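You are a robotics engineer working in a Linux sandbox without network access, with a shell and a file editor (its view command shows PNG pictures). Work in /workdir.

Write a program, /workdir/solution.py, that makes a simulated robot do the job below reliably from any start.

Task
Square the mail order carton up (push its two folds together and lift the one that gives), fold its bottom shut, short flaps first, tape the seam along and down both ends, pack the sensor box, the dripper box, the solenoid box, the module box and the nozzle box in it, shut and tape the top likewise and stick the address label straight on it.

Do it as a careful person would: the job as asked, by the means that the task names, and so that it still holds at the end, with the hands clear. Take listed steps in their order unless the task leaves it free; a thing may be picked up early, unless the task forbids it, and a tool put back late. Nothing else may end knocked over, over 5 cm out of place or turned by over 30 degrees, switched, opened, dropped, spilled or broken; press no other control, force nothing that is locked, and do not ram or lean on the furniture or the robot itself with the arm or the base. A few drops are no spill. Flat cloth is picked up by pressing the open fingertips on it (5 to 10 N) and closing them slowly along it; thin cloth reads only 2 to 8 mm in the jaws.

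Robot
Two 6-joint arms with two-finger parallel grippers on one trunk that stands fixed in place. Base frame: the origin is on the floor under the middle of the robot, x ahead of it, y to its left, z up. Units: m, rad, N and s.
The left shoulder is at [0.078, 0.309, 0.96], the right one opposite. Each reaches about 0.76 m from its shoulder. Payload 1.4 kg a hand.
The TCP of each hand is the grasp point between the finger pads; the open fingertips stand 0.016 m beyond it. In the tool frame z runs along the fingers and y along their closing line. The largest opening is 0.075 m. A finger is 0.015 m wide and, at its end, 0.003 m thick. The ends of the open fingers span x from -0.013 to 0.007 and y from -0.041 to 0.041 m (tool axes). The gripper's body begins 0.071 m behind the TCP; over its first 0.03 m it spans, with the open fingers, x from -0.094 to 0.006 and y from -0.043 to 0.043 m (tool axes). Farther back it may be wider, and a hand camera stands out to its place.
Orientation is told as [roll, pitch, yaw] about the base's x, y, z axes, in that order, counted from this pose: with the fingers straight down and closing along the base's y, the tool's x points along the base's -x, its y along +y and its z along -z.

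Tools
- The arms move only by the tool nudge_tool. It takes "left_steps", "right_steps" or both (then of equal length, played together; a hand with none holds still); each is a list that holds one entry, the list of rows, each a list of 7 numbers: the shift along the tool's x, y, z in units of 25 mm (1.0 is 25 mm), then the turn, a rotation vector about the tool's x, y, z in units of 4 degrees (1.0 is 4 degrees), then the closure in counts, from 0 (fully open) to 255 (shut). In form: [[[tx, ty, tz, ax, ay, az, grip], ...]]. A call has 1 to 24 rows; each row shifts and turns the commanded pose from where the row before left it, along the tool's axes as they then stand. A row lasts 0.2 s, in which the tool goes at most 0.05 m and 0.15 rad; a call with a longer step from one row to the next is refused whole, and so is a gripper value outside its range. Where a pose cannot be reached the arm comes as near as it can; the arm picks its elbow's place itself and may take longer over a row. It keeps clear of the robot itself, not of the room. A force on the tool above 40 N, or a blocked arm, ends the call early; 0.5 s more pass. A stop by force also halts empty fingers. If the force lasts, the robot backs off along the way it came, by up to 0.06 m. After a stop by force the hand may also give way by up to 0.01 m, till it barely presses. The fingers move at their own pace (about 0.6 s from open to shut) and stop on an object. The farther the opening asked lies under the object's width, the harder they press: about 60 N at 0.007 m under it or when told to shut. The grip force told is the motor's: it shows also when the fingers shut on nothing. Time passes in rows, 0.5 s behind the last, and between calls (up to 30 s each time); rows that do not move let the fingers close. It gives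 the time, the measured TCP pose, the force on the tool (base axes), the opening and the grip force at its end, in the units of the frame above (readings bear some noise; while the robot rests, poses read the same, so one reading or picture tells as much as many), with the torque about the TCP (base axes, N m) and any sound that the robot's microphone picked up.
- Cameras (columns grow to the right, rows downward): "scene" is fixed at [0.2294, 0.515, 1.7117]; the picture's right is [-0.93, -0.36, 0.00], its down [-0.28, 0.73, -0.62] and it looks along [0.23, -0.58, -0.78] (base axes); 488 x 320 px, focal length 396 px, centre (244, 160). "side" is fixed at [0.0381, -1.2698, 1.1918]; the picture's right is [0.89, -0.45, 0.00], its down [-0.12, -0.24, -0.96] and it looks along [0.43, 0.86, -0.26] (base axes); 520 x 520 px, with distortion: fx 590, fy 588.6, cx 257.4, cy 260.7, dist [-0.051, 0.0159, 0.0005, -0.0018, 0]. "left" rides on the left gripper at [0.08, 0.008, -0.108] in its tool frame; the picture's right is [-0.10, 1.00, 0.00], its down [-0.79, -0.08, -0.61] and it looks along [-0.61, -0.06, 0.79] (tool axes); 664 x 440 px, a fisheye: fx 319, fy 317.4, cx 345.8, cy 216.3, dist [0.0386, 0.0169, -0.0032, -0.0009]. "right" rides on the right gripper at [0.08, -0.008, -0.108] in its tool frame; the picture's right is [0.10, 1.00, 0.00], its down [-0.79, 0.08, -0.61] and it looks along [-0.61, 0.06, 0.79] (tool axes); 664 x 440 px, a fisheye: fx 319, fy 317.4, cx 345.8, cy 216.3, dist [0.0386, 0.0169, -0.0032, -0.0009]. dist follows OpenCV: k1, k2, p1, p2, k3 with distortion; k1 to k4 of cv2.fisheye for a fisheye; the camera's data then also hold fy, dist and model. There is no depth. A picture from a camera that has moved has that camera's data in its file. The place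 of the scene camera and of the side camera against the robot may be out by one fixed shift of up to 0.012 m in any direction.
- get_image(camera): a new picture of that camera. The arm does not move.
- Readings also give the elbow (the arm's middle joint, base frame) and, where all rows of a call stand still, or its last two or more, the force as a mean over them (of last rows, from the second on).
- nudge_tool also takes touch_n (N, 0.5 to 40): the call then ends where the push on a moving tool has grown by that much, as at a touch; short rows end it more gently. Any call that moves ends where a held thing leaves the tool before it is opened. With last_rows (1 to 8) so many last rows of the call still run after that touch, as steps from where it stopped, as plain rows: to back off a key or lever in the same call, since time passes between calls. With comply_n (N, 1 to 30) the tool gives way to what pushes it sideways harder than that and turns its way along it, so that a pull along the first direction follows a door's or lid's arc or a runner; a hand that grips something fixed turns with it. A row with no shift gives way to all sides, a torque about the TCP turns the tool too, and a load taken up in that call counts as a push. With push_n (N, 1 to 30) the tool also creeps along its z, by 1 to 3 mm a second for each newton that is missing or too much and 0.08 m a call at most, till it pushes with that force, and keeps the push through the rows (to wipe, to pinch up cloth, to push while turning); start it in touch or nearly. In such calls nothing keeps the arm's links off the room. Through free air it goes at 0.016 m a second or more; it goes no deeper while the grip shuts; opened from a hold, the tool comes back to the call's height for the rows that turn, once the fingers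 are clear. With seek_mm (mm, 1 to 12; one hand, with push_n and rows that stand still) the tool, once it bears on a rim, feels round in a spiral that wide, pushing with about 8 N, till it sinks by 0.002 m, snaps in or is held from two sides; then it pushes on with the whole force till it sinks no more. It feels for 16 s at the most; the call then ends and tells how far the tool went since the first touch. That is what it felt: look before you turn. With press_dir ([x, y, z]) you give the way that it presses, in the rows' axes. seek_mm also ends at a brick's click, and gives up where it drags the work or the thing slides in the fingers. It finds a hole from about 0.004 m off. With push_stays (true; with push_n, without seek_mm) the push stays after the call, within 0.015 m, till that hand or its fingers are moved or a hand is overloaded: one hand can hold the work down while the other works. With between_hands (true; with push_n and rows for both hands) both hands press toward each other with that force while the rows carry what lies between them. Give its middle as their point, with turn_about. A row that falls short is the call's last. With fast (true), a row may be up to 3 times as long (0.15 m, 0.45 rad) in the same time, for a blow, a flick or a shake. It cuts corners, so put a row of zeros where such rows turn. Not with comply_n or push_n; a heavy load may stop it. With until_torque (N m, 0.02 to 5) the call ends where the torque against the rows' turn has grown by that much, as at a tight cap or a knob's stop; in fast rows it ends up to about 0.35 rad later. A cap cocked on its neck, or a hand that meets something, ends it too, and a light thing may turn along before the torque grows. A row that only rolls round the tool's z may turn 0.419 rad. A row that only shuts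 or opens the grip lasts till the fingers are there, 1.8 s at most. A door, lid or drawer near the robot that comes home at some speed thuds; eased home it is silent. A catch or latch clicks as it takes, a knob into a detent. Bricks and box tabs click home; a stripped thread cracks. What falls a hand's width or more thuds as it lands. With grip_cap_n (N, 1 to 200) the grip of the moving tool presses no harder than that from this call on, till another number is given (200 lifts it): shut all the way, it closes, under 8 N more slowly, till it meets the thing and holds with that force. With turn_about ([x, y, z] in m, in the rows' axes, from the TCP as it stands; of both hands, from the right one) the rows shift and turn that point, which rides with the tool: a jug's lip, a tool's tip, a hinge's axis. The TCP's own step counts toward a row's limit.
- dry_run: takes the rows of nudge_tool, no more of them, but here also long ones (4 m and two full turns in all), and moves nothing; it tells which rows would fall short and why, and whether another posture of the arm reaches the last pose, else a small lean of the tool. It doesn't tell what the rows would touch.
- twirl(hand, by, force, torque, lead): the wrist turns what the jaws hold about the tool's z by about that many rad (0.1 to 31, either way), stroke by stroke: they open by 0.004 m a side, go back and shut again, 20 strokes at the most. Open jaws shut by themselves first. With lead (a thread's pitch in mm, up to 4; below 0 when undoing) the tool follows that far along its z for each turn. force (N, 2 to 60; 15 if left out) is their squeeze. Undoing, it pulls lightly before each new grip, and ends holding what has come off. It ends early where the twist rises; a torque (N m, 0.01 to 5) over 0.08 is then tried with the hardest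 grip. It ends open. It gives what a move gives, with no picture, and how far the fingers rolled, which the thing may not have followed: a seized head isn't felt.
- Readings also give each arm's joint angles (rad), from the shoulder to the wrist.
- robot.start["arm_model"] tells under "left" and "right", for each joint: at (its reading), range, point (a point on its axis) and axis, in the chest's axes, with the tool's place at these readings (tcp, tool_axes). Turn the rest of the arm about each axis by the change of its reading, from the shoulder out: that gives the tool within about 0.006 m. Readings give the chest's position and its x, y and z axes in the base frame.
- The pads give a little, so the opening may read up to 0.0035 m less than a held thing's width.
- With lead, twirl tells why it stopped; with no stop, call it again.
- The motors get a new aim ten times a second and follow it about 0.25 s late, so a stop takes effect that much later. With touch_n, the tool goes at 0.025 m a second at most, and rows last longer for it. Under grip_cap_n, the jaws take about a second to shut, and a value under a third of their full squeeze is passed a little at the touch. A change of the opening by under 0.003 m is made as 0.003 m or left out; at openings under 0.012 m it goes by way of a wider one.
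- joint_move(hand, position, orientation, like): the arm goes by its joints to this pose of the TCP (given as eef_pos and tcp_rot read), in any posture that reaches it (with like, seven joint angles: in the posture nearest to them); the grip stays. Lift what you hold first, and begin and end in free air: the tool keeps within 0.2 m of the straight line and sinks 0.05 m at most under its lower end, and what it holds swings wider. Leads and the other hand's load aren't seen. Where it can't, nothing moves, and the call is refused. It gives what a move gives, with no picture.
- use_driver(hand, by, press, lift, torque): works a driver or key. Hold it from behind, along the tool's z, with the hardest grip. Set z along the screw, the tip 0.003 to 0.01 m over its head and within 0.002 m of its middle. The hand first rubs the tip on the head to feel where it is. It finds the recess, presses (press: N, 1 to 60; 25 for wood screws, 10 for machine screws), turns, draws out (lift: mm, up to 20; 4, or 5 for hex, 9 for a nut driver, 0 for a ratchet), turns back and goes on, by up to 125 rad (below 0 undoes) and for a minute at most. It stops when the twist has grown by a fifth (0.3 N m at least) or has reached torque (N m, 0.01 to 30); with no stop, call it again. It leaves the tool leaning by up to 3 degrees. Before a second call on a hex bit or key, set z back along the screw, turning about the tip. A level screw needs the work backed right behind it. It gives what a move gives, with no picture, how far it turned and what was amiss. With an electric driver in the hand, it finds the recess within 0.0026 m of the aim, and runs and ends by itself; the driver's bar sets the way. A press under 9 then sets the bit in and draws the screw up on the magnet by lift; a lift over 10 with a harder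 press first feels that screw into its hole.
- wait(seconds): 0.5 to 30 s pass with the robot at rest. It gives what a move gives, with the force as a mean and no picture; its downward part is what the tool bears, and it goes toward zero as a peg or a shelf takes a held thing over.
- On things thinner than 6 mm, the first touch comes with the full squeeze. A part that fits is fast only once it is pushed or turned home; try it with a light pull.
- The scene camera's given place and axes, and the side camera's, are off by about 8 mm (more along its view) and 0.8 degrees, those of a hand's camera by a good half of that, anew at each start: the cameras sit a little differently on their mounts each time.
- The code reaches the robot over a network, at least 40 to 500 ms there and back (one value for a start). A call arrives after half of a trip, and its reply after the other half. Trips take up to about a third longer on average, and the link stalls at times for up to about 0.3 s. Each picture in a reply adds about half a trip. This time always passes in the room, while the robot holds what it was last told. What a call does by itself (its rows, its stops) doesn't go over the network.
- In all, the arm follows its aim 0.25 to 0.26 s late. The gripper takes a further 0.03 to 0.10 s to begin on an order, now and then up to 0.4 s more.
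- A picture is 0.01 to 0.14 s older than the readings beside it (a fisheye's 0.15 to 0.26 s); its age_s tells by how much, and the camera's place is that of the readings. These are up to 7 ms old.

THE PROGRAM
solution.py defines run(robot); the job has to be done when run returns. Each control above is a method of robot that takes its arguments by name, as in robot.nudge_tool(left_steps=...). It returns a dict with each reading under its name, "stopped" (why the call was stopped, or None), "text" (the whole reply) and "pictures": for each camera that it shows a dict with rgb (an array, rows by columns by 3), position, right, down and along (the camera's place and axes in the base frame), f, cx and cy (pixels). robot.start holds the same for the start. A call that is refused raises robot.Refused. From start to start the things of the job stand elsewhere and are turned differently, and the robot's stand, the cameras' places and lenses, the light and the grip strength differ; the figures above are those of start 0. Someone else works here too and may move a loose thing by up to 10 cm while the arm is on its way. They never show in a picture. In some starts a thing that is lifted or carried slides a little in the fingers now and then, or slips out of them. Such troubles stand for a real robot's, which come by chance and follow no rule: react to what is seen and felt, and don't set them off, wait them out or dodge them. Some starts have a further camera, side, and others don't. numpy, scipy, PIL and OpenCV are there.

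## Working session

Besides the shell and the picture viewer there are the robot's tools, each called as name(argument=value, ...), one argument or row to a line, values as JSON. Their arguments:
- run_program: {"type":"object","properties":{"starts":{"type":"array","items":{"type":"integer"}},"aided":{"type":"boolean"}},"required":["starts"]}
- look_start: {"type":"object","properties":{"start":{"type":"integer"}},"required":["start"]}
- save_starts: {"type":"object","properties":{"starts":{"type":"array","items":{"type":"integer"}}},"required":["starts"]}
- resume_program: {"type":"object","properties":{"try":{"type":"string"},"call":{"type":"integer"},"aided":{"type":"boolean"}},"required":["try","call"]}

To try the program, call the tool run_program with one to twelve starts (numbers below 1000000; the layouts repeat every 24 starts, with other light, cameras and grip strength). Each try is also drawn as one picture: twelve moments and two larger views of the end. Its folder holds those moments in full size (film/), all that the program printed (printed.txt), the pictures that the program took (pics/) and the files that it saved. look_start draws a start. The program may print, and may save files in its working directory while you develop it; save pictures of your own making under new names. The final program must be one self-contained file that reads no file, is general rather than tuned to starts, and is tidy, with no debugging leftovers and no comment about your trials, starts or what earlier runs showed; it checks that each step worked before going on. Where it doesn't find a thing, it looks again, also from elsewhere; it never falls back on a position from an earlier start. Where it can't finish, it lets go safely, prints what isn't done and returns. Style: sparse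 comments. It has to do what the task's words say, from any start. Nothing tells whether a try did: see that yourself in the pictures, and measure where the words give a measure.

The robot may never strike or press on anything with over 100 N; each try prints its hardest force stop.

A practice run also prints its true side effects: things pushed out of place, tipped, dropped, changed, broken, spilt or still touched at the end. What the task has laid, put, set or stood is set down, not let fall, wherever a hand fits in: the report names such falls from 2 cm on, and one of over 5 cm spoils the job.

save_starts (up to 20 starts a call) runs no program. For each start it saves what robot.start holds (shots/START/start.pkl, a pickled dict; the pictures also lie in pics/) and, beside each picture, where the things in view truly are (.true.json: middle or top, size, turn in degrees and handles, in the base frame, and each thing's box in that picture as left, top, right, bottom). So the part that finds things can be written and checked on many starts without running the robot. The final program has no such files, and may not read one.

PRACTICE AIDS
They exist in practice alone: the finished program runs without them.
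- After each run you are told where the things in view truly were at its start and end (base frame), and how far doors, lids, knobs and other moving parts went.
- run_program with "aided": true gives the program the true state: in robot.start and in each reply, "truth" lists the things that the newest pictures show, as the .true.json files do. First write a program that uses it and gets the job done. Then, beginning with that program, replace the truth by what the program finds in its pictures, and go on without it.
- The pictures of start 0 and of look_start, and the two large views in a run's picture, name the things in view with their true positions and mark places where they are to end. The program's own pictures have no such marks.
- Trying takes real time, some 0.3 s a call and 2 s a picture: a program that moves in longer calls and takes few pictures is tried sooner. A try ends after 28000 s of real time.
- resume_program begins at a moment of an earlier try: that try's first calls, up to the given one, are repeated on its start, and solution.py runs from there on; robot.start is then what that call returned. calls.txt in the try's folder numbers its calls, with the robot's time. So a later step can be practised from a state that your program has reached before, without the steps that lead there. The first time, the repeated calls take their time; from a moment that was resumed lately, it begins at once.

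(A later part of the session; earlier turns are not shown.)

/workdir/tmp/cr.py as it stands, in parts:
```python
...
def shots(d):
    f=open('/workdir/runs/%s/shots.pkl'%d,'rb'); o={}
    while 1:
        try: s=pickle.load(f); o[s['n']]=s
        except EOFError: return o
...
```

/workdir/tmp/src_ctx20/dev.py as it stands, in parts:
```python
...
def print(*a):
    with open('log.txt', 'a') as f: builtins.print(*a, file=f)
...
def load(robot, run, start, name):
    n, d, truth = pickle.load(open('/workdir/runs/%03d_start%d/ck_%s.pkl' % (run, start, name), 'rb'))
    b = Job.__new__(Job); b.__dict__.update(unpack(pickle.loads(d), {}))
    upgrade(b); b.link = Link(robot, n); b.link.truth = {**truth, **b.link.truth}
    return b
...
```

```bash
cd /workdir && sed -n 575,735p src/job.py
```

```text
        self.gun_home = bool(np.all(np.array(apart(self.things["gun"][0], self.home)) < [0.04, 24 * D2R]))
        self.park(self.right)

    def seam_frame(self):
        """Frame on the middle of the shut flaps: x along the seam toward the left, z up."""
        M = self.carton.middle
        yaw = wrap(math.atan2(M[1, 1], M[0, 1]) - 2.1, math.pi) + 2.1
        return pose([*M[:2, 3], M[2, 3] + HIGH_LONG + CARD / 2], rz(yaw))

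    def rolling(self, S, along, up, tilt):
        """The tool's pose with the gun's roller at this place in the seam's frame."""
        c, s = math.cos(tilt * D2R), math.sin(tilt * D2R)
        A = np.array([[s, -c, 0], [0, 0, 1], [-c, -s, 0]])
        return S @ pose(np.array([along, 0, up]) - A @ ROLLER, A) @ (self.grasp if self.right.holds else TAPING_GRASP)

    def press_top(self, options, gap, partner, cost, force=20, check=False):
        """Sets the left hand down on the shut flaps, at the best of these poses that leaves the right arm room."""
        L, c = self.left, self.carton
        ways = pose(np.outer([0.075, 0.03, 0], EZ)) @ options[:, None]
        shut = c.folded(c.upper, (0, 2), math.pi / 2)
        score = self.rate(L, ways, self.fixed(), shut.boxes(), gap, False, cost=cost)
        best = np.argsort(cost - score)[:300]
        q = L.solve(options[best])[0]
        room = np.min([self.clearance(L, q, (), (), gap, p) for p in partner], 0)
        k = np.argmax(np.minimum(score[best], room / 0.025) - cost[best])
        print('hold', score[best[k]].round(2), room[k].round(3), q[k])  #dev
        if min(score[best[k]], room[k] / 0.015) < -0.2:
            raise Failed("the left hand can't hold the flaps")
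        way = ways[best[k]]
        self.reach(L, way[0], gap)
        self.refine(L, within=0.003)
        if check:
            self.confirm(L)
        L.push = -8 * EZ
        self.follow({L: way[1]}, 0.06, hold=0)
        L.push = -force * EZ
        self.follow({L: way[2]}, 0.04, hold=2)
        self.carton = shut

    def brace(self, partner, force=20):
        """Holds the shut carton down by the left half of its top, clear of these postures of the right arm."""
        S = self.seam_frame()
        heading, lean, spin, along, side = grid(np.arange(-75, 31, 15) * D2R, np.arange(25, 71, 15) * D2R, np.arange(-90, 91, 45) * D2R,
                                                (-0.06, -0.03, 0, 0.03, 0.06), (-0.05, -0.042))
        options = tip_pose(apply(S, np.c_[along, side, 0 * side]), aimed(self.left.heading(S[:3, 3]) + heading, lean, spin))
        self.press_top(options, 0, partner, 0.3 * lean + 5 * np.abs(along + 0.02), force)

    def lift_off(self, arm, height=0.06):
        arm.push = None
        self.follow({arm: pose(height * EZ) @ arm.goal}, 0.08)

    def roller(self, S):
        return apply(inv(S) @ self.right.T @ inv(self.grasp), ROLLER)

    def roll(self, S, along, up, tilt, push=(0, 0), speed=0.04):
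        """Rolls the gun to a place in the seam's frame, pressing by push; tells where the roller has got to."""
        R = self.right
        R.push = S[:3, :3] @ [push[0], 0, push[1]]
        self.follow({R: pose(self.drift * S[:3, 1]) @ self.rolling(S, along, up, tilt)}, speed)
        at = self.roller(S)
        self.drift = np.clip(self.drift - 0.5 * at[1], -0.012, 0.012)
        print('      roll', np.round([along * 1e3, up * 1e3, tilt]), push, '->', (at * 1e3).round(), felt(R) @ S[:3, :3] // 0.5 / 2)  #dev
        return at[0], at[2]

    def start_tape(self, S):
        """Lays the tape up the near end and over the edge, while the left hand holds the flaps down."""
        R, r, end = self.right, ROLLER_R, LONG / 2 + CARD
        self.reach(R, self.rolling(S, -end - r - 0.035, -0.05, -10), hold=2)
        self.check_gun()
        R.point, self.drift = apply(inv(self.grasp), ROLLER), 0.0
        self.follow({R: self.rolling(S, -end - r - 0.03, -0.05, -10)}, 0.06)
        partner = R.solve(np.array([self.rolling(S, a, r, -10) for a in (-end, -0.08, -0.035)]))[0]
        along, lean, twist, flip = grid((0.02, 0.035, 0.05), np.arange(-30, 61, 10) * D2R, np.arange(-20, 21, 10) * D2R, (1, -1))
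        A = rz(twist) @ frame(ry(lean) @ -EZ, y=flip[:, None] * EY)
        self.press_top(S @ tip_pose(np.outer(along, EX), A), 0.075, partner, np.abs(twist) + 0.5 * np.abs(lean - 0.3) + 5 * along, check=True)
        self.refine(R, within=0.003)
        self.heard.clear()
        self.roll(S, -end - r, -0.05, -10)
        wall = self.roll(S, -end - r, -0.05, -10, (7, 0))[0]
        self.roll(S, -end - r, -0.026, -10, (7, 0))
        if "rip" not in self.heard:
            self.roll(S, -end - r - 0.04, -0.026, -10)
            self.lift_off(self.left)
            raise Failed("the tape doesn't take")
        for up in (-0.01, *np.arange(-0.002, 0.04, 0.005)):
            along = self.roll(S, wall, up, -10, (5, 1))[0]
            if along > wall + r + 0.005:
                break
        R.goal = pose(self.drift * S[:3, 1]) @ self.rolling(S, along, r, -10)
        for along in np.linspace(max(along, wall + 0.03) + 0.01, -0.04, 3):
            if self.roll(S, along, r, -10, (1, -8))[1] < 0:
                raise Failed("the tape gun has slipped off the top")

    def end_tape(self, S):
        L, R, r, end = self.left, self.right, ROLLER_R, LONG / 2 + CARD
        self.lift_off(L)
        self.park(L)
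        for along, tilt in ((0, -20), (0.042, -34), (0.08, -48)):
            at, top = self.roll(S, along, r, tilt, (1, -8))
        partner = R.solve(np.array([self.rolling(S, *p) for p in ((0.09, r, -48), (end + r, -0.05, -48), (end + r, -0.04, -15))]))[0]
        self.brace(partner)
        while at < end - 0.012 and along < end + 0.02:
            along += min(end - 0.007 - at, 0.016)
            at = self.roll(S, along, r, -48, (1, -7))[0]
        up = top - r
        while (above := self.roll(S, end + r + 0.001, up, -48)[1] - top + r + 0.018) > 0.003 and up > -0.04:
            up -= min(above, 0.009)
        self.heard.clear()
        for up in np.arange(up - 0.004, -0.06, -0.008):
            if self.roll(S, end + r, up, -48, (-7, -1))[1] < -0.044 or "snap" in self.heard:
                break
        tilt = -48
        while "snap" not in self.heard and tilt < -8:
            tilt += 8
            self.roll(S, end + max(r, 0.025 * math.sin((tilt + 64) * D2R)), -0.046, tilt, (-5, 0))
        for along, up in ((0.03, -0.045), (0.04, 0), (0.02, 0.05)):
            self.roll(S, end + r + along, up, tilt)
        R.push, R.point = None, TIP * EZ
        self.lift_off(L)

    def can_tape(self):
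        r, end = ROLLER_R, LONG / 2 + CARD
        steps = (-end - r - 0.03, -0.05, -10), (-end, 0.03, -10), (0.08, r, -48), (end + r, -0.05, -48), (end + r, -0.045, -15)
        return self.stands_at(TAPING, 3) and self.right.solve(np.array([self.rolling(self.seam_frame(), *step) for step in steps]))[1].min() > 0.05

    def tape_shows(self):
        """Looks at both ends of the shut carton; tells whether tape shows on both and on both halves of the seam."""
        S, end = self.seam_frame(), LONG / 2 + CARD
        for arm in self.arms:
            target = apply(S, [arm.side * end, 0, -0.02])
            self.view_along(arm, target, -arm.side * S[:3, 0], (0.18, 0.24, 0.3), (20, 30, 40, 50, 60), "looking at the tape")
        shots = self.shoot(*self.arms, "scene")
        patches = [((side * end,), -down - np.arange(3) * 0.003, side * EX) for side in (-1, 1) for down in (0.009, 0.018, 0.027)]
        patches += [(side * np.linspace(0.01, 0.11, 11), (0,), EZ) for side in (-1, 1)]
        contrasts = [max(tape_contrast(shot, S, *patch) for shot in shots) for patch in patches]
        print('tape contrasts', np.round(contrasts, 2))  #dev
        return min(contrasts) > 0.08

    def tape(self):
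        self.park(self.left)
        self.take_gun(self.things["gun"][0], TAPING_GRASP)
        self.see_carton()
        S = self.seam_frame()
        self.start_tape(S)
        self.aid_note('mid tape')  #dev
        self.end_tape(S)
        self.strips += 1
        self.park(self.left)
        self.put_gun(self.gun_spot)
        self.carton = self.carton.but(taped=self.taped + 1)
        try:
            self.see_carton()
            self.tag = 'tape ends'  #dev
            if not self.tape_shows() and self.strips < 3:
                raise Failed("the tape doesn't show all along the seam and down both ends")
        except Failed:
            self.carton = self.carton.but(taped=self.taped - 1)
            raise
        self.strips, self.long_flaps_shut = 0, False

    def box_grasps(self, name):
```

```bash
cd /workdir && sed -n 940,1201p src/job.py; cat exp42.py exp24.py exp37.py; cat src/dev.py
```

```text
        L.release()
        self.packed.add(name)
        self.follow({L: way[-2::-1]}, 0.1)
        self.aid_note('packed', L)  #dev

    def label_spot(self):
        """Where the label's middle goes: on the right half of the top, its long side along the seam."""
        return self.foot_frame() @ pose([0, -0.04, 2 * HIGH_LONG + 1.5 * CARD])

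    def label_way(self, spot, grasp):
        """Tool poses that touch the label's far edge down, lay it flat from there and draw away."""
        steps = ((0.076, 0.1, 25), (0.076, 0.07, 25), (0.077, 0.056, 25), (0.089, 0.038, 25), (0.096, 0.02, 25), (0.098, 0.009, 27),
                 (0.098, 0.014, 27), (0.135, 0.022, 27), (0.14, 0.08, 27))
        return np.stack([spot @ tip_pose([LABEL[0] - back, 0, up], ry(pitch * D2R) @ grasp) for back, up, pitch in steps], -3)

    def label_pick(self, place):
        """The worth, poses and grasp of the left hand's best way to the label, if the carton stands at this place."""
        L, P = self.left, self.things["feeder"][0]
        shift = pose([*place[:2], TABLE], rz(place[2])) @ inv(self.foot_frame())
        boxes = self.carton.but(T=shift @ self.carton.T).boxes()
        heading, pitch, flip = grid(np.arange(-30, 31, 10) * D2R, np.arange(5, 31, 5) * D2R, (1, -1))
        grasp = frame(rz(heading)[..., 0], y=flip[:, None] * EZ)
        T = P @ tip_pose(np.outer(0.014 - 0.006 * np.abs(heading) - LABEL[0], EX), ry(pitch) @ grasp)
        pick = np.stack([T @ pose([0, 0, -0.04]), T, pose(0.04 * EZ) @ T, pose(0.1 * EZ) @ T], 1)
        score = np.minimum(self.rate(L, pick, self.fixed(("feeder",)) + boxes, [(P @ FEEDER[0], FEEDER[1])], 0.03, False),
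                           self.rate(L, self.label_way(shift @ self.label_spot(), grasp), self.fixed(), boxes, 0.0, False))
        k = np.argmax(score - np.abs(heading) - pitch)
        print('label', np.round(place, 2), score[k].round(2), heading[k] / D2R, pitch[k] / D2R, flip[k])  #dev
        return score[k], pick[k], grasp[k]

    def take_label(self):
        L = self.left
        self.seek("feeder")
        worth, pick, grasp = self.label_pick(self.carton_place())
        if worth < 0.2:
            places = grid((0.42, 0.46), (-0.14, -0.18, -0.22), np.array([-35, -15]) * D2R).T
            self.herd(self.foot_frame(), max(places, key=lambda place: min(self.label_pick(place)[0], 0.6) - norm(place - TAPING)))
            worth, pick, grasp = self.label_pick(self.carton_place())
        planned = self.things["feeder"][0]
        self.approach(L, pick[::-1], 0.03, 0.002)
        self.glance(L, "feeder")
        P = fit_label(*self.shoot(L), self.things["feeder"][0])
        print('label fit', (unsmall(inv(self.things["feeder"][0]) @ P) * 1e3).round())  #dev
        pick = P @ inv(planned) @ pick
        self.follow({L: pick[0]}, 0.08)
        self.refine(L, within=0.002)
        for short in (0, 0.004, 0.008):
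            self.follow({L: pick[1] @ pose(-short * EZ)}, 0.04)
            self.refine(L, within=0.002)
            self.jaws({L: 0}, grip_cap_n=20)
            print('label gap', L.gap, L.miss)  #dev
            if L.gap < 0.0012:
                break
            self.jaws({L: 0.03})
        else:
            self.follow({L: pick[0]}, 0.04)
            raise Failed("the fingers catch the feeder's lip")
        self.follow({L: pick[2:]}, 0.05)
        print('label left on feeder', [label_share(shot, P).round(2) for shot in self.shoot(L)])  #dev
        if label_share(*self.shoot(L), P) > 0.5:
            self.follow({L: L.T}, 0.08)
            self.jaws({L: 0.03})
            self.follow({L: L.goal @ pose(-0.03 * EZ)}, 0.04)
            raise Failed("it has stayed on the feeder")
        self.grasp, L.holds = grasp, "label"
        self.aid_note('label held', L)  #dev
        sheet = np.c_[grid((0.025, 0.055, 0.085), (-0.022, 0.022)).T, np.zeros(6)] @ ry(0.23).T
        L.held = np.c_[sheet @ grasp + TIP * EZ, np.full(6, 0.02)]

    def stick_label(self):
        """Lays the label on the top, if it doesn't lie there yet, and rubs it down."""
        L, R, spot = self.left, self.right, self.label_spot()
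        way = self.label_way(spot, self.grasp)
        press = [(0.03, 0, 0.07), (0.03, 0, 0.015), (0.03, 0, 0), (0, 0, 0)]
        rub = [(x, y, 0) for y, s in ((0, 1), (0.028, -1), (-0.028, 1)) for x in (-0.058 * s, 0, 0.058 * s)]
        apart_from = [L.solve(way[5])[0]] * len(press) + [False] * len(rub)
        tips = apply(spot, press + rub)
        self.approach(L, way)
        self.confirm(L)
        self.follow({L: way[1]}, 0.06)
        self.refine(L)
        L.held = None
        poses = self.tip_way(R, tips, np.tile(-EZ, (len(tips), 1)), [self.carton] * len(tips), range(12), apart_from, "pressing the label")
        self.label_laid = True
        self.follow({L: way[2:6]}, 0.03)
        self.reach(R, poses[0], 0)
        self.follow({R: poses[1]}, 0.06)
        self.refine(R, within=0.003)
        R.push = -5 * EZ
        self.follow({R: poses[2:4]}, 0.04)
        self.follow({L: way[6]}, 0.04, grips={L: 0.014})
        L.release()
        self.follow({L: way[7:]}, 0.04)
        self.brace(R.solve(poses[3:])[0], 12)
        self.follow({R: poses[4:]}, 0.05)
        self.lift_off(R)
        self.lift_off(L)
        self.see_carton()
        spot = self.label_spot()
        shares = [label_share(shot, spot) for shot in self.look(spot[:3, 3], 0.36)]
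        print('label on carton', np.round(shares, 2))  #dev
        self.label_laid = self.labelled = max(shares) > 0.3
        if not self.labelled:
            raise Failed("the label doesn't show on the carton")

    def clear_of(self, arm, way):
        """Parks the other hand if it is in this one's way."""
        if self.clearance(arm, arm.solve(np.array(way))[0], ()).min() < 0.05:
            self.park(self.other(arm))

    def approach(self, arm, way, gap=None, within=0.003):
        self.clear_of(arm, way)
        self.reach(arm, way[0], gap)
        self.refine(arm, within=within)

    def back_off(self, arm):
        """Draws a hand a little away from what it touches."""
        arm.push, arm.point, arm.goal = None, TIP * EZ, arm.T
        if arm.holds == "carton" or arm.holds == "label" and self.label_laid:
            self.jaws({arm: 0.03}, grip_cap_n=200)
            arm.release()
        elif arm.holds in (*BOXES, "gun"):
            self.jaws({arm: 0})
            if arm.gap < 0.008:
                self.doubtful.add(arm.holds)
                arm.release()
        elif not arm.holds and arm.grip > 250 and arm.gap > 0.008:
            self.jaws({arm: 0.075})
        if self.clearance(arm, arm.q, self.everything()) < 0.012:
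            ways = unit(grid((-1, 0, 1), (-1, 0, 1), (0.01, 1, 3)).T - 0.5 * arm.T[:3, 2])
            options = pose(ways[:, None] * np.array([0.015, 0.03, 0.05])[:, None]) @ arm.T
            q, margin = arm.solve(options)
            room = np.minimum(self.clearance(arm, q, self.everything()), 0.03)
            self.follow({arm: options[np.argmax(room.sum(1) + 0.3 * np.minimum(margin.min(1), 0))]}, 0.06)
        if not arm.synced:
            self.sync(arm)

    def track_down(self, name):
        """Finds a thing anew; a box that is nowhere on the table may have slipped into the carton."""
        try:
            self.seek(name)
        except Failed:
            if not (name in BOXES and self.carton.stands and self.carton.upper and self.shows_inside(name)):
                raise
            self.packed.add(name)

    def recover(self):
        """Takes the hands off the work, and finds the carton and whatever else may have moved anew."""
        for arm in self.arms:
            self.back_off(arm)
        if not self.unknown:
            for arm in self.arms:
                if arm.holds not in (None, "gun"):
                    self.park(arm)
            self.see_carton()
            shots = self.shoot("scene")
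            for name in ("gun", "feeder", *BOXES):
                if name in (*self.packed, self.left.holds, self.right.holds) or not (name in self.doubtful or self.is_gone(shots, name)):
                    continue
                if name != "feeder" or not (self.label_laid or self.left.holds):
                    self.track_down(name)
        self.unsure = False

    def stands_at(self, place, slack=1):
        return np.all(np.abs(self.carton_place() - place) < np.multiply(slack, [0.013, 0.013, 0.08]))

    def opening_step(self):
        c = self.carton
        if not self.cleared:
            return "make room", self.clear_work_zone
        if c.shear < 20 * D2R and (place := self.flat_plan()) is not None:
            return "slide the flat carton into reach", self.place_flat, place
        if not c.stands and c.shear < 70 * D2R:
            return "square the carton up", self.square
        return "stand the carton up", self.stand_up, 0, (0.455, -0.12, -62 * D2R)

    def closing_step(self, end):
        flaps, name = self.carton.flaps[end] / D2R, ("bottom", "top")[end]
        place = TAPING if end or flaps[1::2].min() > 78 or flaps[::2].max() > 15 else SHORT_FLAPS
        if self.long_flaps_shut and flaps[::2].min() > 38:
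            return ("tape the " + name, self.tape) if self.can_tape() else ("slide the carton round", self.herd, self.foot_frame(), TAPING)
        if not self.stands_at(place, 1 + 2 * (flaps.max() > 15 and (end or place is SHORT_FLAPS))) and flaps[::2].max() < 15:
            return "slide the carton to close the " + name, self.slide_carton, place
        if flaps[::2].max() < 15 and flaps[1::2].min() < 78:
            for wall in (1, 3):
                if flaps[wall] < 15:
                    return "bend a short %s flap" % name, self.break_crease, wall
            return "fold the short %s flaps" % name, (self.shut_short_flaps, self.latch_short_flaps)[end]
        for wall in (0, 2):
            if flaps[wall] < 15:
                return "bend a long %s flap" % name, self.break_crease, wall
        return "fold the long %s flaps" % name, self.shut_long_flaps

    def next_step(self):
        """What is to be done now, going by the state of things: words, a method and its arguments."""
        c = self.carton
        if self.unsure:
            return "look things over", self.recover
        for arm in self.arms:
            if arm.holds == "gun":
                return "lay the tape gun down", self.put_gun, self.gun_spot
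            if arm.holds in BOXES:
                return "set the %s box down" % arm.holds, self.set_down, arm
        if self.given_up:
            return None if self.gun_home or self.gun_spot is None else ("put the tape gun back", self.return_gun)
        if not self.calibrated:
            return "find the flat carton", self.calibrate
        if self.unknown:
            return "find the things on the table", self.survey
        for name in SLOTS:
            P, half = self.things[name]
            if name not in self.packed and P[2, 3] > TABLE + half[::2].min() + 0.004:
                return "lay the %s box flat" % name, self.restage, name
        if self.taped < 2 and not self.gun_is_ready():
            return "turn the tape gun round", self.stage_gun
        if self.taped == 0:
            return self.closing_step(0) if c.stands else self.opening_step()
        if self.taped == 1:
            if not c.stands:
                return "stand the carton on its bottom", self.stand_up, 1, PACKING
            if not c.upper:
                return ("tip the carton over", self.lay_down) if self.stands_at(TIPPING, (3.4, 2, 2)) else ("slide the carton round", self.herd, self.foot_frame(), TIPPING)
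            for name in SLOTS:
                if name not in self.packed:
                    if not self.stands_at(PACKING, 1 + bool(self.packed)):
                        return "slide the carton to pack it", self.slide_carton, PACKING
                    return "pack the %s box" % name, self.pack_box, name
            return self.closing_step(1)
        if not self.gun_home:
            return "put the tape gun back", self.return_gun
        if not self.labelled:
            return ("stick the label on", self.stick_label) if self.left.holds or self.label_laid else ("take the label", self.take_label)
        return None

    def attempt(self, words, method, *arguments):
        self.aid_step(words)  #dev
        try:
            method(*arguments)
        except (Failed, ValueError, self.link.Refused) as error:
            print("Couldn't %s: %s" % (words, error))
            if not isinstance(error, Failed): import traceback; print(traceback.format_exc())  #dev
            self.unsure = True

    def work(self):
        tries = collections.Counter()
        while step := self.next_step():
            tries[step[0]] += 1
            if tries[step[0]] <= (4 if self.unsure else 10):
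                self.attempt(*step)
                tries["look things over"] *= self.unsure
            elif self.given_up:
                break
            else:
                print("Gave up trying to", step[0])
                self.given_up, self.unsure, tries = True, False, collections.Counter()
        for arm in self.arms:
            self.attempt("draw back", self.back_off, arm)
            self.attempt("draw back", self.park, arm)
        left = [*["shutting and taping the bottom"] * (self.taped < 1), *("packing the %s box" % name for name in SLOTS if name not in self.packed),
                *["shutting and taping the top"] * (self.taped < 2), *["the label"] * (not self.labelled),
                *["putting the tape gun back"] * (self.gun_spot is not None and not self.gun_home)]
        print("Not done: " + ", ".join(left) if left else "The carton is packed, taped and labelled.")

def probe(b):
    L = b.left
    b.seek("feeder")
    worth, pick, grasp = b.label_pick(b.carton_place())
    planned = b.things["feeder"][0]
    b.approach(L, pick[::-1], 0.03, 0.002); errs(b)
    b.glance(L, "feeder")
    P = fit_label(*b.shoot(L), b.things["feeder"][0])
    print('label fit', (unsmall(inv(b.things["feeder"][0]) @ P) * 1e3).round())
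    pick = P @ inv(planned) @ pick
    b.follow({L: pick[0]}, 0.08); errs(b)
    b.refine(L, within=0.002); errs(b); print(L.q, Q_LO, Q_HI)
    for more in (0.012, 0.008, 0.004, 0):
        print('depth', 14 + more * 1e3)
        b.follow({L: pose(more * P[:3, 0]) @ pick[1]}, 0.04); errs(b)
        for _ in range(3):
            if L.miss > 0.002: L.learn(0.8); b.settle(L, hold=1); errs(b); print('       ', L.wanted - L.q, L.way)
        b.shoot(L)
        b.jaws({L: 0}, grip_cap_n=20); errs(b); b.shoot(L, 'scene')
        if L.gap < 0.0012: break
        b.jaws({L: 0.03})
    b.follow({L: pick[2:]}, 0.05)
    print('label left on feeder', [label_share(shot, P).round(2) for shot in b.shoot(L)])

def run(robot):
    b = resume(robot, [(98, 52, '879'), (101, 75, '903')]); b.shown = 'l'
    b.attempt('take the label', probe, b)

def run(robot):
    guarded(Job(Link(robot)))

def run(robot):
    guarded(resume(robot, [(89, 4, '580'), (88, 7, '228')]))


import pickle, os, time
np.set_printoptions(precision=3, suppress=True, linewidth=200)
import builtins
def print(*a):
    with open('log.txt', 'a') as f: builtins.print(*a, file=f)
class Link:
    def __init__(self, robot, n=0):
        self.robot, self.n, self.start, self.Refused = robot, n, robot.start, robot.Refused
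        self.truth, self.fresh, self.t, self.known = {}, {}, 0, set(); self.aided = 'truth' in robot.start
        self.note(robot.start)
    def note(self, r):
        for t in r.get('truth', []) or []:
            self.truth[t['name'].replace('mail order ', '')] = self.fresh[t['name'].replace('mail order ', '')] = t
    def __getattr__(self, name):
        def call(**kw):
            r = getattr(self.robot, name)(**kw)
            self.n += 1; self.last = r; self.t = r.get('time_s', self.t)
            if name == 'get_image': self.note(r)
            else: self.fresh = {}
            for line in r['text'].split('\n'):
                key = ''.join(ch for ch in line if ch.isalpha())[:40]
                if 'heard' in line: print('      [%d] %s' % (self.n, line))
                elif key not in self.known and not line.startswith(('left_', 'right_', 'chest', 'time_s')) and name != 'get_image': self.known.add(key); print('      [%d] TEXT %s' % (self.n, line[:250]))
            return r
        return call

def save(b, name):
    d = {k: v for k, v in b.__dict__.items() if k not in ('link', 'last_fit')}
    pickle.dump((b.link.n, pack(d), b.link.truth), open('ck_%s.pkl' % name, 'wb'))
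def pack(d):
    import io
    class P(pickle.Pickler):
        def reducer_override(self, o):
            if type(o).__name__ in ('Arm', 'Carton', 'View'): return (dict, ([('_cls', type(o).__name__)] + list(o.__dict__.items()),))
            return NotImplemented
    f = io.BytesIO(); P(f).dump(d); return f.getvalue()
def unpack(o, memo):
    if isinstance(o, dict) and '_cls' in o:
        if id(o) not in memo:
            x = memo[id(o)] = object.__new__(globals()[o['_cls']]); x.__dict__.update({k: unpack(v, memo) for k, v in o.items() if k != '_cls'})
        return memo[id(o)]
    if isinstance(o, dict): return {k: unpack(v, memo) for k, v in o.items()}
    if isinstance(o, (list, tuple)): return type(o)(unpack(v, memo) for v in o)
    return o
def upgrade(b):
    taped = b.__dict__.pop('taped', None); fresh = Job(type('L', (), {'start': pickle.load(open('/workdir/shots/0/start.pkl', 'rb'))}))
    if taped is not None and b.carton: b.carton = Carton(b.carton.T, b.carton.shear, b.carton.flaps, taped)
    for k, v in vars(fresh).items(): b.__dict__.setdefault(k, v)
    for a, f in zip(b.arms, fresh.arms):
        for k, v in vars(f).items(): a.__dict__.setdefault(k, v)
def load(robot, run, start, name):
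    n, d, truth = pickle.load(open('/workdir/runs/%03d_start%d/ck_%s.pkl' % (run, start, name), 'rb'))
    b = Job.__new__(Job); b.__dict__.update(unpack(pickle.loads(d), {}))
    upgrade(b); b.link = Link(robot, n); b.link.truth = {**truth, **b.link.truth}
    return b
def guarded(b):
    import traceback
    try: b.work()
    except Exception: print(traceback.format_exc())
    print('END t %.0f cpu %.0f taped %d packed %d gun %d label %d' % (b.link.t, time.process_time(), b.taped, len(b.packed), b.gun_home, b.labelled))
def pics(b,tag,cams=('side',)):
    for c in cams:
        r=b.link.get_image(camera=c); cv2.imwrite('%s_%s.png'%(tag,c),r['pictures'][c]['rgb'][...,::-1])
def errs(b):
    for a in b.arms:
        if a.hand[0] in getattr(b, 'shown', 'lr'): print('     ', a.hand[0], 'err mm', ((a.T - a.goal)[:3, 3] * 1e3).round(0), 'deg', (logr(a.T[:3, :3] @ a.goal[:3, :3].T) / D2R).round(0), 'F', a.force, 'gap', a.gap)
def felt(a):
    pts, axes, T = chain(a.hand, a.q)
    J = np.cross(axes, apply(T, a.point) - pts)
    tau = STIFF * (a.q_cmd - a.leads[a.way, np.arange(6)] - a.q) - (weight_torques(a.hand, a.q, a.load) - weight_torques(a.hand, a.q)) * -1
    w = np.array([1, .5, .6, 3, 4, 4.])
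    return np.linalg.lstsq(J * w[:, None], tau * w, rcond=None)[0]
def peek(b,arm,target,eye_dir,dist,tag):
    """points the hand's camera at a target from a direction"""
    d=unit(eye_dir); roll,j1,j2=grid(np.arange(-180,180,15)*D2R,(-0.3,0,0.3),(-0.5,-0.25,0))
    up=np.array([-d[1],d[0],0.]); C=pose(np.array(target)+d*dist,frame(-d,x=up)@rz(roll)@ry(j1)@rx(j2))
    T=C@inv(arm.mount); k=b.choose(arm,T[:,None],b.everything(),cost=abs(j1)+abs(j2))
    b.reach(arm,T[k]); r=b.link.get_image(camera=arm.hand); cv2.imwrite(tag+'.png',r['pictures'][arm.hand]['rgb'][...,::-1])

def record(b,shot,pic,spheres,reply):
    p={k:v for k,v in pic.items() if k!='rgb'}; c=b.carton
    d=dict(n=b.link.n,t=b.link.t,name=shot.name,pic=p,png=cv2.imencode('.png',pic['rgb'])[1],T=shot.T,spheres=spheres,tint=shot.tint,truth=reply.get('truth'),
           tag=getattr(b,'tag',''),carton=c and (c.T,c.shear,c.flaps.copy()),states={a.hand:a.state() for a in b.arms},goals={a.hand:a.goal for a in b.arms},tools={a.hand:a.T for a in b.arms},things=dict(b.things),holds=[a.holds for a in b.arms],grasp=getattr(b,'grasp',None),gaps=[a.gap for a in b.arms])
    with open('shots.pkl','ab') as f: pickle.dump(d,f)

def aim_of(arm, reply):
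    pts, axes, T = chain(arm.hand, arm.q)
    tau = (np.cross(axes, T[:3, 3] - pts) * reply[arm.hand + '_contact_force']).sum(-1) + axes @ reply[arm.hand + '_moment']
    return arm.q - tau / STIFF
def resume(robot, options):
    """loads the checkpoint whose joint readings fit"""
    def off(o):
        b = load(robot, *o); return sum(norm(a.q - joints_of(a.hand, robot.start[a.hand + '_joint angles'])) for a in b.arms)
    return load(robot, *min(options, key=off))
```

```bash
cd /workdir && cat runs/102_start75/log.txt | cut -c1-220 | tail -40; cat tmp/cr.py; python3 - <<'E'
import pickle
f=open('/workdir/runs/102_start75/shots.pkl','rb')
while True:
    try: d=pickle.load(f)
    except EOFError: break
    print(d['n'],d['name'],d['gaps'])
E
```

```text
[903 0s] == take the label
      [904] TEXT left joints allow a turn about the tool's z of: [1.222, -0.698]
      [905] TEXT right joints allow a turn about the tool's z of: [1.92, -2.094]
  [909] seek feeder [ 0.703 -0.012  0.815] | share 0.76 err 1 mm 5 deg
label [ 0.46 -0.13 -0.59] 0.89 0.0 29.999999999999996 -1.0
      l err mm [3. 1. 2.] deg [-0. -0.  0.] F [-7.3  5.9 -0.4] gap 0.03
  [918] glance feeder [ 0.703 -0.012  0.815] | share 1.03 err 2 mm 1 deg moved 1
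label fit [-4. -2.  4.  0.  0. -7.]
      l err mm [-1.  1. -7.] deg [0. 1. 0.] F [0.5 0.  1.3] gap 0.03
      l err mm [ 2. -0.  1.] deg [ 0.  0. -0.] F [ 6.6 -4.2 -2.1] gap 0.03
[-0.618  0.857  0.024 -1.913 -0.569 -1.808] [-2.5   -1.536 -1.3   -3.107 -1.536 -2.059] [ 2.5    2.059  1.484 -0.035  1.536  2.059]
depth 26.0
      l err mm [ 2. -3.  9.] deg [-0. -1. -0.] F [-7.5  4.6  1.7] gap 0.03
      l err mm [ 2. -3.  8.] deg [-1. -1. -0.] F [ 0.4 -2.   3.2] gap 0.03
        [ 0.002  0.005  0.004  0.014  0.    -0.002] [ 1  1  1 -1  1  1]
      l err mm [ 2. -4.  8.] deg [-1. -1. -0.] F [ 0.2 -1.6  3.8] gap 0.03
        [ 0.002  0.005  0.004  0.013 -0.002  0.   ] [1 1 1 1 1 1]
      l err mm [ 1. -3.  7.] deg [-1. -1. -0.] F [-0.8 -0.7  4.3] gap 0.0298
        [ 0.002  0.003  0.004  0.011 -0.002  0.001] [1 1 1 1 1 1]
      l err mm [-2. -1. -5.] deg [ 0.  0. -0.] F [-0.4  0.1  4.3] gap 0.0
label left on feeder [np.float64(1.0)]
import cv2,numpy as np,pickle,sys
def shots(d):
    f=open('/workdir/runs/%s/shots.pkl'%d,'rb'); o={}
    while 1:
        try: s=pickle.load(f); o[s['n']]=s
        except EOFError: return o
if __name__=='__main__':
  ims=[]
  for a in sys.argv[1:]:
    d,n,x,y=a.split(':'); x,y=int(x),int(y)
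    a=cv2.imdecode(shots(d)[int(n)]['png'],1)[y:y+220,x:x+260,::-1]
    ims.append(cv2.resize(np.clip(255*(a/255.)**0.6,0,255).astype(np.uint8),(520,440),interpolation=cv2.INTER_CUBIC))
  ims+=[0*ims[0]]*(len(ims)%2)
  cv2.imwrite('/workdir/tmp/o.png',np.vstack([np.hstack(ims[i:i+2]) for i in range(0,len(ims),2)]))
907 left [0.0, 0.0696]
908 right [0.0, 0.0696]
909 scene [0.0, 0.0696]
917 left [0.03, 0.0696]
918 scene [0.03, 0.0696]
919 left [0.03, 0.0696]
926 left [0.0298, 0.0696]
928 left [0.0, 0.0696]
929 scene [0.0, 0.0696]
931 left [0.0, 0.0696]
```

```bash
cd /workdir && cat src/base.py && grep -n "def fit_label" -A42 src/see.py
```

```text
import collections
import itertools
import math
import re

import cv2
import numpy as np
from scipy.optimize import least_squares
from scipy.spatial.transform import Rotation as Rot

D2R = math.pi / 180
EX, EY, EZ = np.eye(3)
DOWN = np.diag([-1.0, 1.0, -1.0])


class Failed(Exception):
    pass


def norm(v):
    return np.linalg.norm(v, axis=-1)


def unit(v):
    v = np.asarray(v, float)
    return v / norm(v)[..., None]


def rotv(v):
    return cv2.Rodrigues(np.asarray(v, float))[0]


def logr(R):
    return Rot.from_matrix(R).as_rotvec()


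def turn(axis, angle):
    angle = np.asarray(angle, float)
    R = np.zeros(angle.shape + (3, 3))
    i, j = (axis + 1) % 3, (axis + 2) % 3
    R[..., axis, axis] = 1
    R[..., i, i] = R[..., j, j] = np.cos(angle)
    R[..., j, i] = np.sin(angle)
    R[..., i, j] = -R[..., j, i]
    return R


def rx(a):
    return turn(0, a)


def ry(a):
    return turn(1, a)


def rz(a):
    return turn(2, a)


def pose(p, R=np.eye(3)):
    p = np.asarray(p, float)
    T = np.zeros(np.broadcast_shapes(p.shape[:-1], R.shape[:-2]) + (4, 4))
    T[..., :3, :3], T[..., :3, 3], T[..., 3, 3] = R, p, 1
    return T


def inv(T):
    R = np.swapaxes(T[..., :3, :3], -1, -2)
    return pose(-(R @ T[..., :3, 3:])[..., 0], R)


def apply(T, p):
    return np.asarray(p, float) @ T[:3, :3].T + T[:3, 3]


def small(x):
    return pose(x[:3], rotv(x[3:6]))


def between(A, B, t):
    return pose(A[:3, 3] + (B[:3, 3] - A[:3, 3]) * t, A[:3, :3] @ rotv(logr(A[:3, :3].T @ B[:3, :3]) * t))


def apart(A, B):
    return norm(A[:3, 3] - B[:3, 3]), norm(logr(A[:3, :3].T @ B[:3, :3]))


def wrap(a, period=2 * math.pi):
    return (a + period / 2) % period - period / 2


def grid(*axes):
    return np.array(list(itertools.product(*axes)), float).T
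283:def fit_label(shot, P):
284-    """The label's pose as one near picture shows it, if it does."""
285-    def moved(x):
286-        return P @ planar(x) @ pose(x[3] * EZ)
287-
288-    x, _, share = fit([shot], lambda x: moved(x)[None], LABEL[None], (0.01, 0.01, 0.1, 0.01), among("white"), (0.012, 0.006, 0.003), step=0.004)
289-    return moved(x) if share > 0.6 else P
290-
291-
292-def label_share(shot, P):
293-    """How much of a label's outline at this pose shows as paper."""
294-    points = apply(P, grid(*np.outer(LABEL[:2], np.linspace(-0.9, 0.9, 9)), (0,)).T)
295-    return np.mean(among("white", "grey")[shot.kinds(shot.project(points))])
296-
297-
298-def find_board(shots, centre, reach, guess=None):
299-    points = face_points(*zip(BOARD), 120)
300-    return find(shots, [BOARD], ("white",), points, worth(white=1, grey=0), TABLE,
301-                [*area(centre, reach, 0.03), around(0, 0.6, 0.15)], guess, (0.02, 0.01, 0.006))
302-
303-
304-def find_thing(shots, name, *where):
305-    if name in BOXES:
306-        return find_box(shots, name, *where)
307-    return {"gun": find_gun, "feeder": find_feeder, "board": find_board}[name](shots, *where)
308-
309-
310-def find_edge(shots, points, way, places):
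311-    """Where the table begins, going one way from these points."""
312-    probe = np.vstack([points + off * way for off in (0.005, 0.015, 0.025, -0.005, -0.015, -0.025)])
313-    gains = np.repeat([worth(0, table=1), worth(0, table=-1)], len(probe) // 2, 0)
314-    return scan(shots, probe, gains, lambda X: pose(X * way), [places])[0][0][0]
315-
316-
317-def altered(carton, x):
318-    """The carton shifted, turned and sheared by the first four of x, and its upper flaps bent by the rest."""
319-    M, flaps = pose(carton.middle[:3, 3]), carton.flaps.copy()
320-    flaps[carton.upper, :len(x) - 4] += x[4:]
321-    carton = carton.but(shear=carton.shear + x[3], flaps=flaps)
322-    return carton.but(T=M @ planar(x) @ inv(M) @ carton.T)
323-
324-
325-def flap_evidence(shots, carton, wall, angles):
```

```bash
cd /workdir && python3 tmp/cr.py 102_start75:919:220:70 102_start75:926:220:70 102_start75:928:220:70 102_start75:931:220:70; grep -n "LABEL\|FEEDER" src/*.py | head -20; grep -n "def tip_pose" -A8 src/*.py; grep -n "def frame" -A14 src/*.py; grep -n "^TIP" src/*.py
```

```text
src/job.py:953:        return np.stack([spot @ tip_pose([LABEL[0] - back, 0, up], ry(pitch * D2R) @ grasp) for back, up, pitch in steps], -3)
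src/job.py:962:        T = P @ tip_pose(np.outer(0.014 - 0.006 * np.abs(heading) - LABEL[0], EX), ry(pitch) @ grasp)
src/job.py:964:        score = np.minimum(self.rate(L, pick, self.fixed(("feeder",)) + boxes, [(P @ FEEDER[0], FEEDER[1])], 0.03, False),
src/see.py:205:LABEL, LABEL_HIGH = np.array([0.057, 0.038, 0.0002]), TABLE + 0.075
src/see.py:206:FEEDER = pose([0.026, 0, -0.0375]), np.array([0.059, 0.06, 0.0375])
src/see.py:276:    sheet, sides = face_points([np.eye(4)], [LABEL], 50), face_points(*zip(FEEDER), 90)
src/see.py:279:    return find(shots, [(np.eye(4), LABEL)], ("white",), np.vstack([sheet, sides]), gains, LABEL_HIGH,
src/see.py:288:    x, _, share = fit([shot], lambda x: moved(x)[None], LABEL[None], (0.01, 0.01, 0.1, 0.01), among("white"), (0.012, 0.006, 0.003), step=0.004)
src/see.py:294:    points = apply(P, grid(*np.outer(LABEL[:2], np.linspace(-0.9, 0.9, 9)), (0,)).T)
src/kin.py:67:def tip_pose(tip, R):
src/kin.py-68-    return pose(np.asarray(tip, float) - TIP * R[..., 2], R)
src/kin.py:54:def frame(z, x=None, y=None):
src/kin.py-55-    """Tool axes with the fingers along z and the x (or y) axis as near as can be to the given one."""
src/kin.py-56-    z = unit(z)
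src/kin.py-57-    y = unit(np.cross(z, x if y is None else np.cross(y, z)))
src/kin.py-58-    z = z + 0 * y
src/kin.py-59-    return np.stack([np.cross(y, z), y, z], -1)
src/kin.py-60-
src/kin.py-61-
src/kin.py-62-def aimed(heading, lean, roll=0.0):
src/kin.py-63-    """Tool axes that lean from straight down toward a heading, rolled from the camera's being underneath."""
src/kin.py-64-    return rz(heading) @ ry(-np.asarray(lean, float)) @ DOWN @ rz(roll)
src/kin.py-65-
src/kin.py-66-
src/kin.py-67-def tip_pose(tip, R):
src/kin.py-68-    return pose(np.asarray(tip, float) - TIP * R[..., 2], R)
```

View /workdir/tmp/o.png

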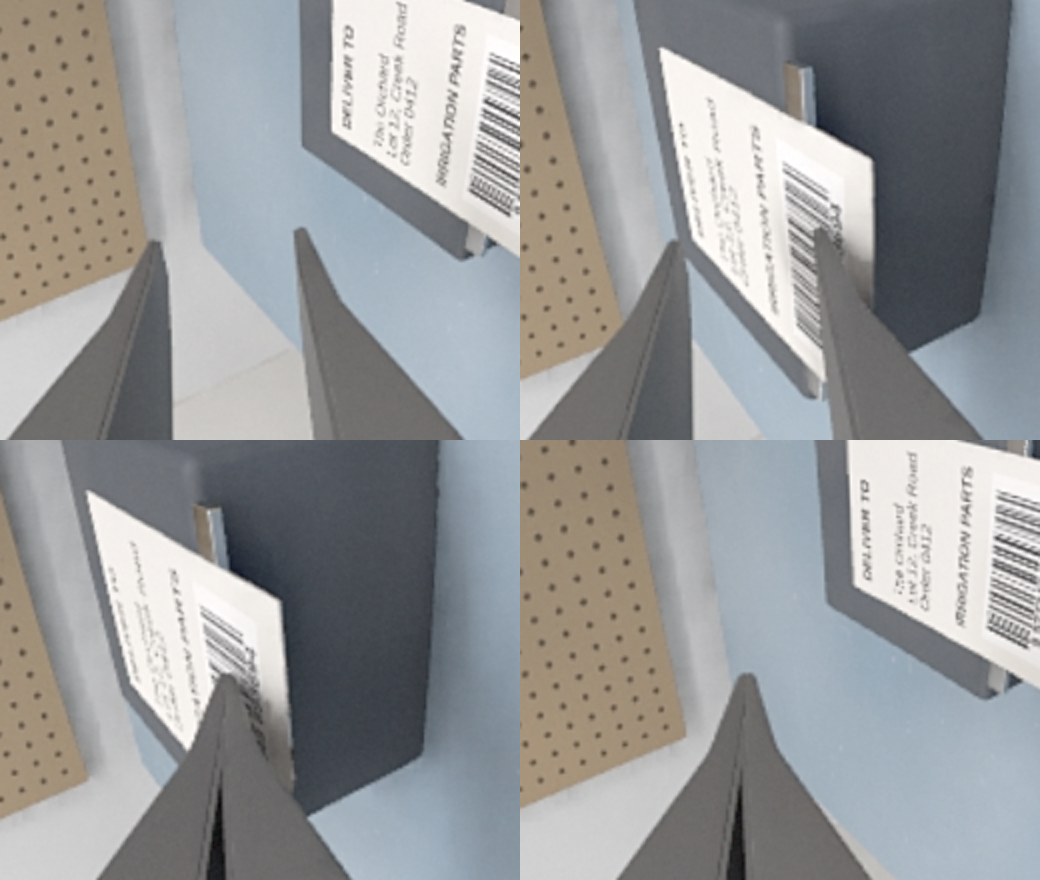

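```bash
cd /workdir && for d in runs/101_*; do echo $d; grep -h "^label \[\|label fit\|label gap\|label held\|left on feeder" $d/log.txt | cut -c1-170; done; grep -n "def aid_note" -A22 src/aid.py; python3 -c "
import json,glob
for f in glob.glob('/workdir/shots/0/pics/*scene.true.json'):
    for t in json.load(open(f)) if isinstance(json.load(open(f)),list) else json.load(open(f))['things']:
        if 'label' in t['name']: print(t)
"
```

```text
runs/101_start72
label [ 0.47 -0.12 -0.47] 1.0 0.0 29.999999999999996 -1.0
label fit [-11.  -2.   4.   0.   0. -10.]
label gap 0.0 0.008988325832541893
label left on feeder [np.float64(1.0)]
label [ 0.47 -0.12 -0.47] 1.0 0.0 29.999999999999996 -1.0
label fit [-2. -1.  1.  0.  0. -4.]
label gap 0.0 0.010888842329090593
label left on feeder [np.float64(0.12)]
  [959] label held  label off [-6. 11. 65.]
runs/101_start74
label [ 0.45 -0.14 -0.53] 1.0 0.0 5.0 -1.0
label fit [-9. -1.  2.  0.  0.  2.]
label gap 0.0006 0.00137250758502841
label left on feeder [np.float64(0.0)]
  [869] label held  label off [ 1. 11. 62.]
runs/101_start75
label [ 0.46 -0.13 -0.59] 1.0 0.0 29.999999999999996 -1.0
label fit [-4. -1.  3.  0.  0. -6.]
label gap 0.0 0.004458305431096791
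label left on feeder [np.float64(0.99)]
label [ 0.46 -0.13 -0.59] 1.0 0.0 29.999999999999996 -1.0
label fit [-4. -1.  3.  0.  0. -3.]
label gap 0.0 0.008875066762378021
label left on feeder [np.float64(1.0)]
label [ 0.46 -0.13 -0.59] 1.0 0.0 29.999999999999996 -1.0
label fit [-0.  0. -1.  0.  0. -2.]
label gap 0.0 0.01443272881123646
label left on feeder [np.float64(0.11)]
  [1006] label held  label off [-4. 10. 64.]
runs/101_start76
label [ 0.47 -0.14 -0.59] 1.0 -29.999999999999996 10.0 1.0
label fit [ 0. -0. -1.  0.  0. -7.]
label gap 0.0 0.0031861573644830633
label left on feeder [np.float64(0.11)]
  [958] label held  label off [ 20. -11.  57.]
runs/101_start77
label [ 0.46 -0.13 -0.58] 0.62 -10.0 25.0 -1.0
label fit [-7. -0. -0.  0.  0. -0.]
label gap 0.0001 0.01010475424781044
label left on feeder [np.float64(0.11)]
  [909] label held  label off [-13.  11.  64.]
runs/101_start79
label [ 0.47 -0.13 -0.54] 1.0 0.0 10.0 1.0
label fit [-7.  1.  2.  0.  0. -4.]
label gap 0.0005 0.0028050391117639354
label left on feeder [np.float64(0.11)]
  [866] label held  label off [ -2. -13.  61.]
runs/101_start80
label [ 0.46 -0.14 -0.54] 1.0 0.0 10.0 1.0
label fit [-4.  1.  2.  0.  0. -1.]
label gap 0.0004 0.002209478392072679
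label left on feeder [np.float64(0.1)]
  [962] label held  label off [ -1. -13.  60.]
runs/101_start81
label [ 0.47 -0.13 -0.57] 0.97 0.0 14.999999999999998 -1.0
label fit [-0.  0. -0.  0.  0.  1.]
label gap 0.0003 0.004623938659848547
label left on feeder [np.float64(0.12)]
  [907] label held  label off [ 3.  9. 63.]
runs/101_start84
label [ 0.47 -0.13 -0.51] 1.0 0.0 10.0 1.0
label fit [-6.  1.  3.  0.  0. -6.]
label gap 0.0008 0.0009466636823992426
label left on feeder [np.float64(0.07)]
  [866] label held  label off [ -2. -12.  62.]
runs/101_start86
label [ 0.46 -0.13 -0.49] 1.0 -10.0 5.0 1.0
label fit [-6. -1. -1.  0.  0.  1.]
label gap 0.0 0.0024981693174225563
label left on feeder [np.float64(0.11)]
  [913] label held  label off [  9. -13.  60.]
runs/101_start88
label [ 0.46 -0.14 -0.55] 1.0 0.0 14.999999999999998 1.0
label fit [-7.  2.  4.  0.  0.  0.]
label gap 0.0006 0.00366321875990163
label left on feeder [np.float64(0.11)]
  [900] label held  label off [ -1. -14.  63.]
runs/101_start89
label [ 0.45 -0.13 -0.61] 1.0 -20.0 14.999999999999998 1.0
label fit [-2.  1.  2.  0.  0.  1.]
label gap 0.0002 0.0037525495912805497
label left on feeder [np.float64(0.11)]
  [927] label held  label off [ 13. -13.  60.]
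70:    def aid_note(self, tag, *arms):
71-        if not self.link.aided: return
72-        keep, self.tag = self.tag, tag; self.shoot(*arms, 'scene'); self.tag = keep
73-        t = truth_carton(self.link.fresh, self.carton, self.G); out = say(t) if t and not arms else ''
74-        for arm in self.arms:
75-            h = self.link.fresh.get(NAMES.get({'label': 'feeder'}.get(arm.holds, arm.holds)))
76-            if h: out += ' %s off %s' % (arm.holds, (1e3 * (apply(inv(arm.T), apply(self.G, h['centre'])) - (inv(self.grasp)[:3, 3] if arm.holds != 'label' else 0))).round())
77-        if tag == 'packed': out = ' '.join('%s %s' % (n[:3], (1e3 * apply(inv(self.slot(n, self.carton)), apply(self.G, h['centre']))).round()) for n in self.packed if (h := self.link.fresh.get(NAMES[n])))
78-        print('  [%d] %s %s' % (self.link.n, tag, out))
{'name': 'address label', 'centre': [0.705, 0.045, 0.815], 'size': [0.076, 0.114, 0.0], 'yaw': -90.0, 'tilt': 0, 'foot_top_z': [0.814, 0.816], 'box': [121, 175, 172, 208]}
```

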